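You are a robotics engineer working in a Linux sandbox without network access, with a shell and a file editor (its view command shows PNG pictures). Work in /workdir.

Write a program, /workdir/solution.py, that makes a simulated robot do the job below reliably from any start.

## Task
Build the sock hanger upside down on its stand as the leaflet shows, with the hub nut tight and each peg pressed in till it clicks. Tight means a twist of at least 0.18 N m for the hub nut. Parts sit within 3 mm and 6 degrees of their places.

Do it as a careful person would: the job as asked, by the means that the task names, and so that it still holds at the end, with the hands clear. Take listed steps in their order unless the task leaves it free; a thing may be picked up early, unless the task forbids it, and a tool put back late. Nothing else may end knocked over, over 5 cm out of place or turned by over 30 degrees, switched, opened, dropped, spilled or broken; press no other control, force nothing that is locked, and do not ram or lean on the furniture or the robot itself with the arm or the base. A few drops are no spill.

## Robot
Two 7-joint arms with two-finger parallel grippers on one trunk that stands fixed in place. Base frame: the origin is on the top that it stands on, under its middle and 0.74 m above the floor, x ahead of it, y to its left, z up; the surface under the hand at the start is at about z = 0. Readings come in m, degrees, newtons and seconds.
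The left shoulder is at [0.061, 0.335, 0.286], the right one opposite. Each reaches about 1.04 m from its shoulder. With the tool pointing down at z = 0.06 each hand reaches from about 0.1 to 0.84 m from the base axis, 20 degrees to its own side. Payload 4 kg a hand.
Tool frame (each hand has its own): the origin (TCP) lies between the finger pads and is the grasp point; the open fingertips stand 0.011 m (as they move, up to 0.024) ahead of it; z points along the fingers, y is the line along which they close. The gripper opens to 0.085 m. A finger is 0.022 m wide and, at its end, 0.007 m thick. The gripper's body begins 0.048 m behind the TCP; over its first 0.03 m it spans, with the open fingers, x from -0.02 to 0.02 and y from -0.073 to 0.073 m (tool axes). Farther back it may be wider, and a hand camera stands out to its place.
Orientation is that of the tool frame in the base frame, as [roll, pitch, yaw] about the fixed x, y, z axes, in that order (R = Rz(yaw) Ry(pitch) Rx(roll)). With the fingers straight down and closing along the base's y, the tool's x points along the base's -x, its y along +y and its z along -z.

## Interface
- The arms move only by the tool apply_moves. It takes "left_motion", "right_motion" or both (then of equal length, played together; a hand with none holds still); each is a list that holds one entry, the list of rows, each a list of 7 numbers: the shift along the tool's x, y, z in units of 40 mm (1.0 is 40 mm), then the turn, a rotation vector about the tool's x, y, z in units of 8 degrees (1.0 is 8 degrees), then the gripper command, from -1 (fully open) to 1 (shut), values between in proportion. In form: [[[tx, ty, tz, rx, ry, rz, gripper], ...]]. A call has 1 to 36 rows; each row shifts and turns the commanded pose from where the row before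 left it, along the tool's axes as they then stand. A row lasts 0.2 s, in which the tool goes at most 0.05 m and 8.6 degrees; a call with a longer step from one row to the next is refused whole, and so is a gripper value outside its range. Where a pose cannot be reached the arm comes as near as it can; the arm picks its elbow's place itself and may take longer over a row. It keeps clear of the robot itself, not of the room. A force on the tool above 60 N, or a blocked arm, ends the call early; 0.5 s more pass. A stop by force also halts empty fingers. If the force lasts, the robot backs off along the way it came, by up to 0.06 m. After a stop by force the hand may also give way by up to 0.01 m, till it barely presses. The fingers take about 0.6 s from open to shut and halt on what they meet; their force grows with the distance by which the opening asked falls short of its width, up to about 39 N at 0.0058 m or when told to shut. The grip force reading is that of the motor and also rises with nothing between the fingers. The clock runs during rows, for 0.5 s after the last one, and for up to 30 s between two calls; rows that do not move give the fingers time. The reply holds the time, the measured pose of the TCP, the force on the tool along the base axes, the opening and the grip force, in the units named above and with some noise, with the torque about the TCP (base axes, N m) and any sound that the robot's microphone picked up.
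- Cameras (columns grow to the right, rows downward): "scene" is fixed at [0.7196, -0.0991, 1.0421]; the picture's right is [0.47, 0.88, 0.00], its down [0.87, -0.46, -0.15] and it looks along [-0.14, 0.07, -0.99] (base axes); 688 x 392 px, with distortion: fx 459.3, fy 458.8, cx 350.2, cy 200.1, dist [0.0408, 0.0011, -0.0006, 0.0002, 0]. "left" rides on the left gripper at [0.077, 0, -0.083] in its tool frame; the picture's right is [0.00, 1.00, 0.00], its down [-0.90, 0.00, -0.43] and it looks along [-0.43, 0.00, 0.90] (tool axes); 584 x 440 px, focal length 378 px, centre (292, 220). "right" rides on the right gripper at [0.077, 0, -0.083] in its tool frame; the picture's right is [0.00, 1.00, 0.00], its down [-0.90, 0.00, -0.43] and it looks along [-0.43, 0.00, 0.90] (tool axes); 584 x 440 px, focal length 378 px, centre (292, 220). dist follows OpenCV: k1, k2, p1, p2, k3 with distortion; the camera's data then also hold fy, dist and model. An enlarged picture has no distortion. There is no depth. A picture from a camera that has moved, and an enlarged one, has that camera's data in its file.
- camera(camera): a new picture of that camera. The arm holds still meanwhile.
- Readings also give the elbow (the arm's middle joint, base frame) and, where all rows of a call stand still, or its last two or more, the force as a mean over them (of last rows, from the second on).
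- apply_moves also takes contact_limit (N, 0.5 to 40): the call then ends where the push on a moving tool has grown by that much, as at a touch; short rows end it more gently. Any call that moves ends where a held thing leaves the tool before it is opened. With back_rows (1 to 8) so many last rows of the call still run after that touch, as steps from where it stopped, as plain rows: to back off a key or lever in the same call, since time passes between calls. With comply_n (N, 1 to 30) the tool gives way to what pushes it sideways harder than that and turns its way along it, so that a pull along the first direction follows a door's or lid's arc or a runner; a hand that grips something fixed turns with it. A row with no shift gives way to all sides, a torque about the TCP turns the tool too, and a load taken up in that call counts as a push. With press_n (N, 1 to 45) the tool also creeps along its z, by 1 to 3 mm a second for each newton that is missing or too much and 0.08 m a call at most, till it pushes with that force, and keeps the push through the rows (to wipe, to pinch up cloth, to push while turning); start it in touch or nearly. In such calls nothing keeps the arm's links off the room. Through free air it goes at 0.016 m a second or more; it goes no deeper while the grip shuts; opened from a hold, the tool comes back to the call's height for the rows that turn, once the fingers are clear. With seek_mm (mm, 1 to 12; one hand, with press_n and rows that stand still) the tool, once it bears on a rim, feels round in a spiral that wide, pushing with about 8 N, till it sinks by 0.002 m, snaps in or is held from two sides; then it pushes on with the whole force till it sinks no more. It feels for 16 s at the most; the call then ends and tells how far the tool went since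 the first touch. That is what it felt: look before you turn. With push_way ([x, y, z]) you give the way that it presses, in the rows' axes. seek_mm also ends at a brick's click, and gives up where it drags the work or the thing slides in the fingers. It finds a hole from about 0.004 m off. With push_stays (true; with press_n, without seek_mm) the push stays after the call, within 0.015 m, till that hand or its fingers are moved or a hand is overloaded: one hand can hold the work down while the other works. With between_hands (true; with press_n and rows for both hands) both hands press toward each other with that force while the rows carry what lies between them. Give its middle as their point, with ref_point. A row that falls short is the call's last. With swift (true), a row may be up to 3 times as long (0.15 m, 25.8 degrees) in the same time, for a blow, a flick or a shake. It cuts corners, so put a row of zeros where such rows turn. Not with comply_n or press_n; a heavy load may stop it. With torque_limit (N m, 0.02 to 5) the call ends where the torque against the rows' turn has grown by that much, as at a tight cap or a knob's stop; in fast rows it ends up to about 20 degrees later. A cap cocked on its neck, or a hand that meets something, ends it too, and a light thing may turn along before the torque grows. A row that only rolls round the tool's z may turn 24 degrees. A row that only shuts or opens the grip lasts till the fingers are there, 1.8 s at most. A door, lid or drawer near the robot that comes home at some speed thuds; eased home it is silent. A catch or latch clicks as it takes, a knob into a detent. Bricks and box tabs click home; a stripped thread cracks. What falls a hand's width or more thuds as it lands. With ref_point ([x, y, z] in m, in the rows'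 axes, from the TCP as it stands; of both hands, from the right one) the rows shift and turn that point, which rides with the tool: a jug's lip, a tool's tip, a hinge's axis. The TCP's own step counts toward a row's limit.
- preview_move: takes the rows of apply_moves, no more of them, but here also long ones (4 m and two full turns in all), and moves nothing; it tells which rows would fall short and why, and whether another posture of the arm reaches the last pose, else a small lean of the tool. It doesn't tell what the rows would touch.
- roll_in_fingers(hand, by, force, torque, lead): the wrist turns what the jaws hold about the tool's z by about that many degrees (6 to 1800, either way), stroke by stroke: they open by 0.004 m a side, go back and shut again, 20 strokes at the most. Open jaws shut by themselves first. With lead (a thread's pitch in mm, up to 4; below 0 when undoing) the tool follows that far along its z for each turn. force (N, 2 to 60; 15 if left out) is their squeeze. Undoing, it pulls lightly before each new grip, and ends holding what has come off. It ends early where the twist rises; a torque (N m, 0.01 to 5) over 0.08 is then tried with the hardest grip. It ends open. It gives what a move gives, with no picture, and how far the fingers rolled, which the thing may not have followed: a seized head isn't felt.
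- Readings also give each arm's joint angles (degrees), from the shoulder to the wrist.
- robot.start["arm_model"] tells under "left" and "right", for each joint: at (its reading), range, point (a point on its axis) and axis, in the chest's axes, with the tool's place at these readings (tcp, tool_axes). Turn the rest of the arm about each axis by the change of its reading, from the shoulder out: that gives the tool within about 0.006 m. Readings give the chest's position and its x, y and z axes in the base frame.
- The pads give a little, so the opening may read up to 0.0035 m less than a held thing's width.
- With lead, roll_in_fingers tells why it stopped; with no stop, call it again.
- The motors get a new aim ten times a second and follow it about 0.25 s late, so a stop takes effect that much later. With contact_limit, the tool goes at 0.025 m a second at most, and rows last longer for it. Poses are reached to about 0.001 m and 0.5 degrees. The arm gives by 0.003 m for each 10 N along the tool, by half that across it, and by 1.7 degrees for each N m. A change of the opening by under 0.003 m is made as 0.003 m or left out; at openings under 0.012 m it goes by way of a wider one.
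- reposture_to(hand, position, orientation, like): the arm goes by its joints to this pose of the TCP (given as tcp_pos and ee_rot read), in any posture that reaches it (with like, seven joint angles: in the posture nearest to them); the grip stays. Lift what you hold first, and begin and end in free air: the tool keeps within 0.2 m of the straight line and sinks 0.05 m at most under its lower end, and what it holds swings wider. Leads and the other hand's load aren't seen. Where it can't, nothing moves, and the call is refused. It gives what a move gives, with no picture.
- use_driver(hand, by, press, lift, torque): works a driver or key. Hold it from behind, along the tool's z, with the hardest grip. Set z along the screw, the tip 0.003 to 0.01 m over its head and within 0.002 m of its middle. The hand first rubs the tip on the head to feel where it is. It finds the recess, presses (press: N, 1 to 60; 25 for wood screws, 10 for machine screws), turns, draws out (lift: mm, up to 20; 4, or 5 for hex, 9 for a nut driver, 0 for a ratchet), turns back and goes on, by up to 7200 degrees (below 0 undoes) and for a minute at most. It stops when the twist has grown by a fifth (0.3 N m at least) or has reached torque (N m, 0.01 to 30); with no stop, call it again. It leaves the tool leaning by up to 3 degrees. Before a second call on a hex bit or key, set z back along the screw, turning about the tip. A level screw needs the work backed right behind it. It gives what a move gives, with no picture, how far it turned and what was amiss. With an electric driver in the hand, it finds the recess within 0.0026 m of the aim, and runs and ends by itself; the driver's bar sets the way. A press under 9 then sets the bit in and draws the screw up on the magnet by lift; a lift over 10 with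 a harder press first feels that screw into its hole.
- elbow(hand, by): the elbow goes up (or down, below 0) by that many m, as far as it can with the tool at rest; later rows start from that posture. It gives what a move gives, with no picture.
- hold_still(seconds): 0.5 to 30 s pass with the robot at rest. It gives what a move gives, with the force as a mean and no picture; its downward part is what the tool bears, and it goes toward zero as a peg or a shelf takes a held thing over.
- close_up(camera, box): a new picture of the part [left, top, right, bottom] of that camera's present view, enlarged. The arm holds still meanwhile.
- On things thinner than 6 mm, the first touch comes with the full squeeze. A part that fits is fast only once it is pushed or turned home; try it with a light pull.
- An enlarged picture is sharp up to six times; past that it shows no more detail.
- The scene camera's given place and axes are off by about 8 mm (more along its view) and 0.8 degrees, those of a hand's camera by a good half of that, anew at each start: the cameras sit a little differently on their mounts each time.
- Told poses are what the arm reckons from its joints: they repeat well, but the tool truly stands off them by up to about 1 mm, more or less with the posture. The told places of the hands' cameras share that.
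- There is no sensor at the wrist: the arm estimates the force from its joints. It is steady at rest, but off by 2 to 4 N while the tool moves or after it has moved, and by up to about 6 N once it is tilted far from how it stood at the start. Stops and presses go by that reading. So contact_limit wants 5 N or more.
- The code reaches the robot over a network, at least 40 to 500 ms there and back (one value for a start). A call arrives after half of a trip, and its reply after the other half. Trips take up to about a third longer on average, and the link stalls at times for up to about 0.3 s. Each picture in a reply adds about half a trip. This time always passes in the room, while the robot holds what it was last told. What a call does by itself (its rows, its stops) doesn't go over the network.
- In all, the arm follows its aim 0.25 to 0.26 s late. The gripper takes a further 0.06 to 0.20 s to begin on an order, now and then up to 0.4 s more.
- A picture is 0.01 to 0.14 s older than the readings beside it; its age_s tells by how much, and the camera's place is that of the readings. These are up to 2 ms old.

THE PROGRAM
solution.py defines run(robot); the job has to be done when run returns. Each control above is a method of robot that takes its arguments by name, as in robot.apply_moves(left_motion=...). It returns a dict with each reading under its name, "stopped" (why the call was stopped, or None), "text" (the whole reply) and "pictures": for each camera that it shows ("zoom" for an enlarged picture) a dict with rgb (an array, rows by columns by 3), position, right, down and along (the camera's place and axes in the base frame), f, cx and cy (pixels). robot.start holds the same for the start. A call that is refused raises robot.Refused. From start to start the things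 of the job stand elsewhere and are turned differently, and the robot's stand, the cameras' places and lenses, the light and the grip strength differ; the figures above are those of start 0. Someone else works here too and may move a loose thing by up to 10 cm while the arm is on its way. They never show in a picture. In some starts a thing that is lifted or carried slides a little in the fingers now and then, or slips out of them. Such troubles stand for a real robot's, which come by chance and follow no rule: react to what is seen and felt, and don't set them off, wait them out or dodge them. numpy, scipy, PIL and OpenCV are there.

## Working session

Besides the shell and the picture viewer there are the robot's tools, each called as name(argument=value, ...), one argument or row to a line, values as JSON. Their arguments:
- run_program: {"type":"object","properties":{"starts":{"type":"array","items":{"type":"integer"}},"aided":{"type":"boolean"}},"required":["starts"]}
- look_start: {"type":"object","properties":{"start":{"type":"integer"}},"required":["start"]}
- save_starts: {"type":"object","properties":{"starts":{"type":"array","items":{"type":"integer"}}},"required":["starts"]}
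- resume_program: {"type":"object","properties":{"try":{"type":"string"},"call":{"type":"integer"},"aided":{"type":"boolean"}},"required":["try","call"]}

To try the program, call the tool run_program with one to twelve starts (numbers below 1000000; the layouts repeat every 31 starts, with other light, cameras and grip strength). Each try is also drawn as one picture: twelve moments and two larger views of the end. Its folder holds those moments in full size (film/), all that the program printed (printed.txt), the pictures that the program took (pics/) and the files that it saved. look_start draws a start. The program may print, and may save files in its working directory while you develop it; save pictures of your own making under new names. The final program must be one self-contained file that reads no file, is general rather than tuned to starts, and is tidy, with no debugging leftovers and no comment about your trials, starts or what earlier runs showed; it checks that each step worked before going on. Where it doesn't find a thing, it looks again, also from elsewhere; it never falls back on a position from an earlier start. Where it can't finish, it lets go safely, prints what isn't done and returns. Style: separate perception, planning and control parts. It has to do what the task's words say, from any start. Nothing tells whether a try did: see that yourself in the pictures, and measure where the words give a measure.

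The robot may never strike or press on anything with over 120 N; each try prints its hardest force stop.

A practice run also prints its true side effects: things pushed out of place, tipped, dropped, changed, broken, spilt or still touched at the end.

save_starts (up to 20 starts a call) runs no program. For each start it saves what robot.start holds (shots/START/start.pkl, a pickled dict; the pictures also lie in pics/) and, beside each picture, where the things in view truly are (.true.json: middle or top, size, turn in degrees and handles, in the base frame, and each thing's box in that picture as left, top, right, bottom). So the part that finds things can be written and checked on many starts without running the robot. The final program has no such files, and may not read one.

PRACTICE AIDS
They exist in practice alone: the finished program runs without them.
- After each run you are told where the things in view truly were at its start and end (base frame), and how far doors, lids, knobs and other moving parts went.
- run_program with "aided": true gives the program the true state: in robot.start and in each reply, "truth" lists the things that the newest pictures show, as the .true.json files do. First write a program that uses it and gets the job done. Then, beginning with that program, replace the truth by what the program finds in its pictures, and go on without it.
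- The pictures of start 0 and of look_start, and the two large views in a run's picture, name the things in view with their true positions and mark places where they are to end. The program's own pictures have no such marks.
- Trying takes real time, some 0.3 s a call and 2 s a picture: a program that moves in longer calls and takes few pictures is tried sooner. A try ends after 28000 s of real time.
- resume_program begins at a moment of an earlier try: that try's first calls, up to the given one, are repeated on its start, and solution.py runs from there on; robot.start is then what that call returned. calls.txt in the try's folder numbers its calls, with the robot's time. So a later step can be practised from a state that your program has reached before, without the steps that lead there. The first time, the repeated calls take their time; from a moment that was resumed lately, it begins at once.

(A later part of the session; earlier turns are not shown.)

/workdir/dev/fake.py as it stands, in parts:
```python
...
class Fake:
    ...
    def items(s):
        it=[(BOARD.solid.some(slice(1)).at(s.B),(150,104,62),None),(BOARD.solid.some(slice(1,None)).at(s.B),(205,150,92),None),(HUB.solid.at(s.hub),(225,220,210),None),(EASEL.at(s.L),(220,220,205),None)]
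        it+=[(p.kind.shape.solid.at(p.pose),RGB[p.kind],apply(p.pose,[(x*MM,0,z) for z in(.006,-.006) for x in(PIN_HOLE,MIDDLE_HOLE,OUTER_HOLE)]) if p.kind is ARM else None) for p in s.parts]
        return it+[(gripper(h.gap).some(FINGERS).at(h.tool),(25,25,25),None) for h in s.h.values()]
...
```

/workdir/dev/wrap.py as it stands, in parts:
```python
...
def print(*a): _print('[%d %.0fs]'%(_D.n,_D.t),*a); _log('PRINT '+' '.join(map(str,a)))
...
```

run_program(
  starts=[276,250],
)

```text
start 276: the program ran to its end; ended at 1093 s after 583 calls; force stops 0; side effects: none; picture: runs/034_start276/film.png
truly, at the start (base frame, m): hanger arm middle [0.696, -0.132, 0.006], turned 92.0 degrees; hanger arm middle [0.533, -0.125, 0.018], turned -6.0 degrees; hanger arm middle [0.482, -0.304, 0.018], turned -69.0 degrees; hanger arm middle [0.385, -0.24, 0.018], turned -47.0 degrees; swivel peg middle [0.397, -0.075, 0.019], turned 37.0 degrees; swivel peg middle [0.428, -0.014, 0.019], turned 96.0 degrees; swivel peg middle [0.548, 0.319, 0.019], turned 47.0 degrees; swivel peg middle [0.648, 0.171, 0.019], turned -36.0 degrees; swivel peg middle [0.425, 0.208, 0.019], turned 5.0 degrees; swivel peg middle [0.413, 0.304, 0.019], turned 104.0 degrees; swivel peg middle [0.524, 0.109, 0.019], turned -175.0 degrees; swivel peg middle [0.497, 0.313, 0.019], turned -83.0 degrees; hub nut middle [0.656, 0.065, 0.023], turned 153.0 degrees; hanger hub middle [0.505, -0.01, 0.055], turned 135.0 degrees; hanger work board middle [0.505, -0.01, 0.038], turned 90.0 degrees; sock hanger leaflet middle [0.171, -0.031, 0.133], turned 86.0 degrees
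truly, at the end (base frame, m): hanger arm middle [0.555, 0.04, 0.082], turned 45.0 degrees; hanger arm middle [0.453, 0.04, 0.082], turned 136.0 degrees; hanger arm middle [0.454, -0.061, 0.082], turned -135.0 degrees; hanger arm middle [0.555, -0.061, 0.082], turned -45.0 degrees; swivel peg middle [0.552, 0.037, 0.113], turned -135.0 degrees; swivel peg middle [0.421, -0.094, 0.113], turned -135.0 degrees; swivel peg middle [0.457, -0.058, 0.113], turned -135.0 degrees; swivel peg middle [0.588, 0.073, 0.113], turned 44.0 degrees; swivel peg middle [0.552, -0.058, 0.113], turned -44.0 degrees; swivel peg middle [0.588, -0.093, 0.113], turned 135.0 degrees; swivel peg middle [0.456, 0.037, 0.113], turned 136.0 degrees; swivel peg middle [0.42, 0.072, 0.113], turned 136.0 degrees; hub nut middle [0.504, -0.01, 0.098], turned 92.0 degrees
Fitted arm 1 of 4.
Fitted arm 2 of 4.
Fitted arm 3 of 4.
Fitted arm 4 of 4.
Trying again: the arm does not sit in the right hand as it should.
Trying again: the arm slipped out of the right hand.
Trying again: no loose arm lies where one was expected.
Trying again: the arm needs another grip.
Fitted arm 4 of 4.
Fitted hub nut 1 of 1.
The hub nut is tight.
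Fitted yellow peg 1 of 4.
Fitted yellow peg 2 of 4.
Fitted yellow peg 3 of 4.
Fitted yellow peg 4 of 4.
Fitted red peg 1 of 4.
Fitted red peg 2 of 4.
Fitted red peg 3 of 4.
Fitted red peg 4 of 4.
The sock hanger is built.

start 250: the program ran to its end; ended at 1262 s after 575 calls; force stops 0; side effects: none; picture: runs/034_start250/film.png
truly, at the start (base frame, m): hanger arm middle [0.691, -0.117, 0.018], turned 112.0 degrees; hanger arm middle [0.6, -0.071, 0.018], turned 51.0 degrees; hanger arm middle [0.714, 0.003, 0.018], turned -13.0 degrees; hanger arm middle [0.615, -0.181, 0.018], turned 163.0 degrees; swivel peg middle [0.269, 0.016, 0.019], turned -43.0 degrees; swivel peg middle [0.373, 0.305, 0.019], turned -139.0 degrees; swivel peg middle [0.427, 0.03, 0.019], turned -32.0 degrees; swivel peg middle [0.364, 0.062, 0.019], turned -151.0 degrees; swivel peg middle [0.523, 0.135, 0.019], turned -12.0 degrees; swivel peg middle [0.307, 0.205, 0.019], turned -178.0 degrees; swivel peg middle [0.437, 0.133, 0.019], turned -3.0 degrees; swivel peg middle [0.154, 0.052, 0.007], turned 72.0 degrees; hub nut middle [0.608, 0.103, 0.023], turned 146.0 degrees; sock hanger leaflet middle [0.351, -0.282, 0.133], turned 128.0 degrees; hanger hub middle [0.506, -0.003, 0.055], turned -180.0 degrees; hanger work board middle [0.506, -0.003, 0.038], turned 135.0 degrees
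truly, at the end (base frame, m): hanger arm middle [0.434, -0.003, 0.082], turned 180.0 degrees; hanger arm middle [0.504, -0.075, 0.082], turned -90.0 degrees; hanger arm middle [0.504, 0.068, 0.082], turned 91.0 degrees; hanger arm middle [0.576, -0.004, 0.082], turned 0.0 degrees; swivel peg middle [0.572, -0.004, 0.113], turned -179.0 degrees; swivel peg middle [0.504, -0.121, 0.113], turned 90.0 degrees; swivel peg middle [0.438, -0.003, 0.113], turned -180.0 degrees; swivel peg middle [0.504, 0.114, 0.113], turned -89.0 degrees; swivel peg middle [0.504, 0.066, 0.113], turned 92.0 degrees; swivel peg middle [0.622, -0.004, 0.113], turned -180.0 degrees; swivel peg middle [0.504, -0.071, 0.113], turned -90.0 degrees; swivel peg middle [0.388, -0.004, 0.113], turned 180.0 degrees; hub nut middle [0.505, -0.003, 0.098], turned 66.0 degrees; sock hanger leaflet middle [0.351, -0.282, 0.133], turned 128.0 degrees
Trying again: the arm has moved.
Fitted arm 1 of 4.
Fitted arm 2 of 4.
Fitted arm 3 of 4.
Trying again: the arm has slid in the fingers.
Fitted arm 4 of 4.
Fitted hub nut 1 of 1.
The hub nut is tight.
Fitted yellow peg 1 of 4.
Fitted yellow peg 2 of 4.
Fitted yellow peg 3 of 4.
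Fitted yellow peg 4 of 4.
Fitted red peg 1 of 4.
Fitted red peg 2 of 4.
Fitted red peg 3 of 4.
Trying again: the red peg needs another grip.
Fitted red peg 4 of 4.
The sock hanger is built.
```

```bash
cd /workdir; md5sum solution.py runs/034_*/solution.py; for r in runs/034_*; do echo == $r; grep -v '^Fitted' $r/printed.txt; done
```

```text
198c531c15407b9442962aed7bffaca2  solution.py
198c531c15407b9442962aed7bffaca2  runs/034_start250/solution.py
198c531c15407b9442962aed7bffaca2  runs/034_start276/solution.py
== runs/034_start250
Trying again: the arm has moved.
Trying again: the arm has slid in the fingers.
The hub nut is tight.
Trying again: the red peg needs another grip.
The sock hanger is built.
== runs/034_start276
Trying again: the arm does not sit in the right hand as it should.
Trying again: the arm slipped out of the right hand.
Trying again: no loose arm lies where one was expected.
Trying again: the arm needs another grip.
The hub nut is tight.
The sock hanger is built.
```

```bash
cd /workdir; python - <<'E'
import numpy as np
from PIL import Image
D={276:((.505,-.01),45,[(.555,.04,45),(.453,.04,136),(.454,-.061,-135),(.555,-.061,-45)],[(.552,.037),(.421,-.094),(.457,-.058),(.588,.073),(.552,-.058),(.588,-.093),(.456,.037),(.42,.072)],(.504,-.01)),
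250:((.506,-.003),0,[(.434,-.003,180),(.504,-.075,-90),(.504,.068,91),(.576,-.004,0)],[(.572,-.004),(.504,-.121),(.438,-.003),(.504,.114),(.504,.066),(.622,-.004),(.504,-.071),(.388,-.004)],(.505,-.003))}
for k,(c,y,arms,pegs,nut) in D.items():
    dirs=[np.array([np.cos(a),np.sin(a)]) for a in np.radians(y+90*np.arange(4))]
    e=lambda p,rs:round(1000*min(np.linalg.norm(np.array(p[:2])-c-r*d) for d in dirs for r in rs),1)
    print(k,'arms',[e(a,[.0717]) for a in arms],[(a[2]-y+45)%90-45 for a in arms],'pegs',[e(p,[.0681,.1181]) for p in pegs],'nut',e(nut,[0]))
M=Image.new('RGB',(1400,1094))
for i,k in enumerate(D):
    import glob
    f=Image.open(f'runs/034_start{k}/film.png').convert('RGB'); M.paste(f.resize((700,547)),(700*i,0))
    s=Image.open(sorted(glob.glob(f'runs/034_start{k}/pics/*_[lr]*t.png'))[-1]).convert('RGB'); M.paste(s.resize((700,527)),(700*i,557))
M.save('pics/m.png')
E
grep -nE "open\(|pickle|truth|TODO|start [0-9]" solution.py
```

```text
276 arms [np.float64(1.0), np.float64(1.5), np.float64(0.4), np.float64(0.8)] [0, 1, 0, 0] pegs [np.float64(1.6), np.float64(0.7), np.float64(0.2), np.float64(0.7), np.float64(1.2), np.float64(0.7), np.float64(1.4), np.float64(2.1)] nut 1.0
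250 arms [np.float64(0.3), np.float64(2.0), np.float64(2.1), np.float64(2.0)] [0, 0, 1, 0] pegs [np.float64(2.3), np.float64(2.0), np.float64(0.1), np.float64(2.3), np.float64(2.2), np.float64(2.3), np.float64(2.0), np.float64(1.0)] nut 1.0
221:        """Its distance, at a place, from a solid; closer to the truth than Solid.gap where edges cross."""
```

View /workdir/pics/m.png

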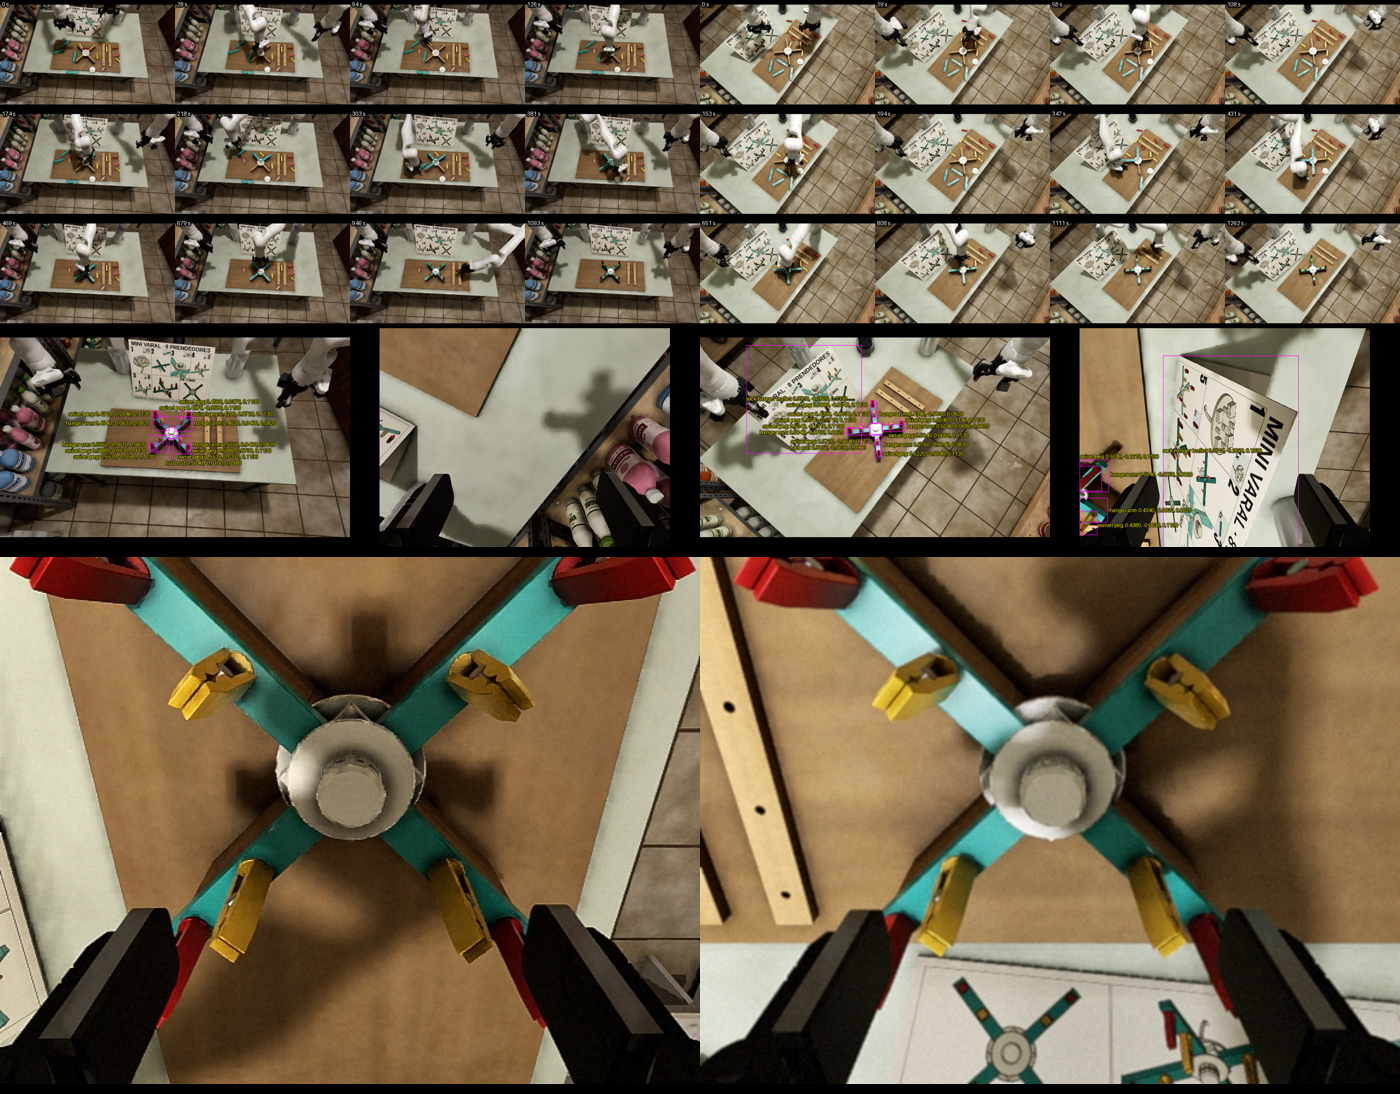

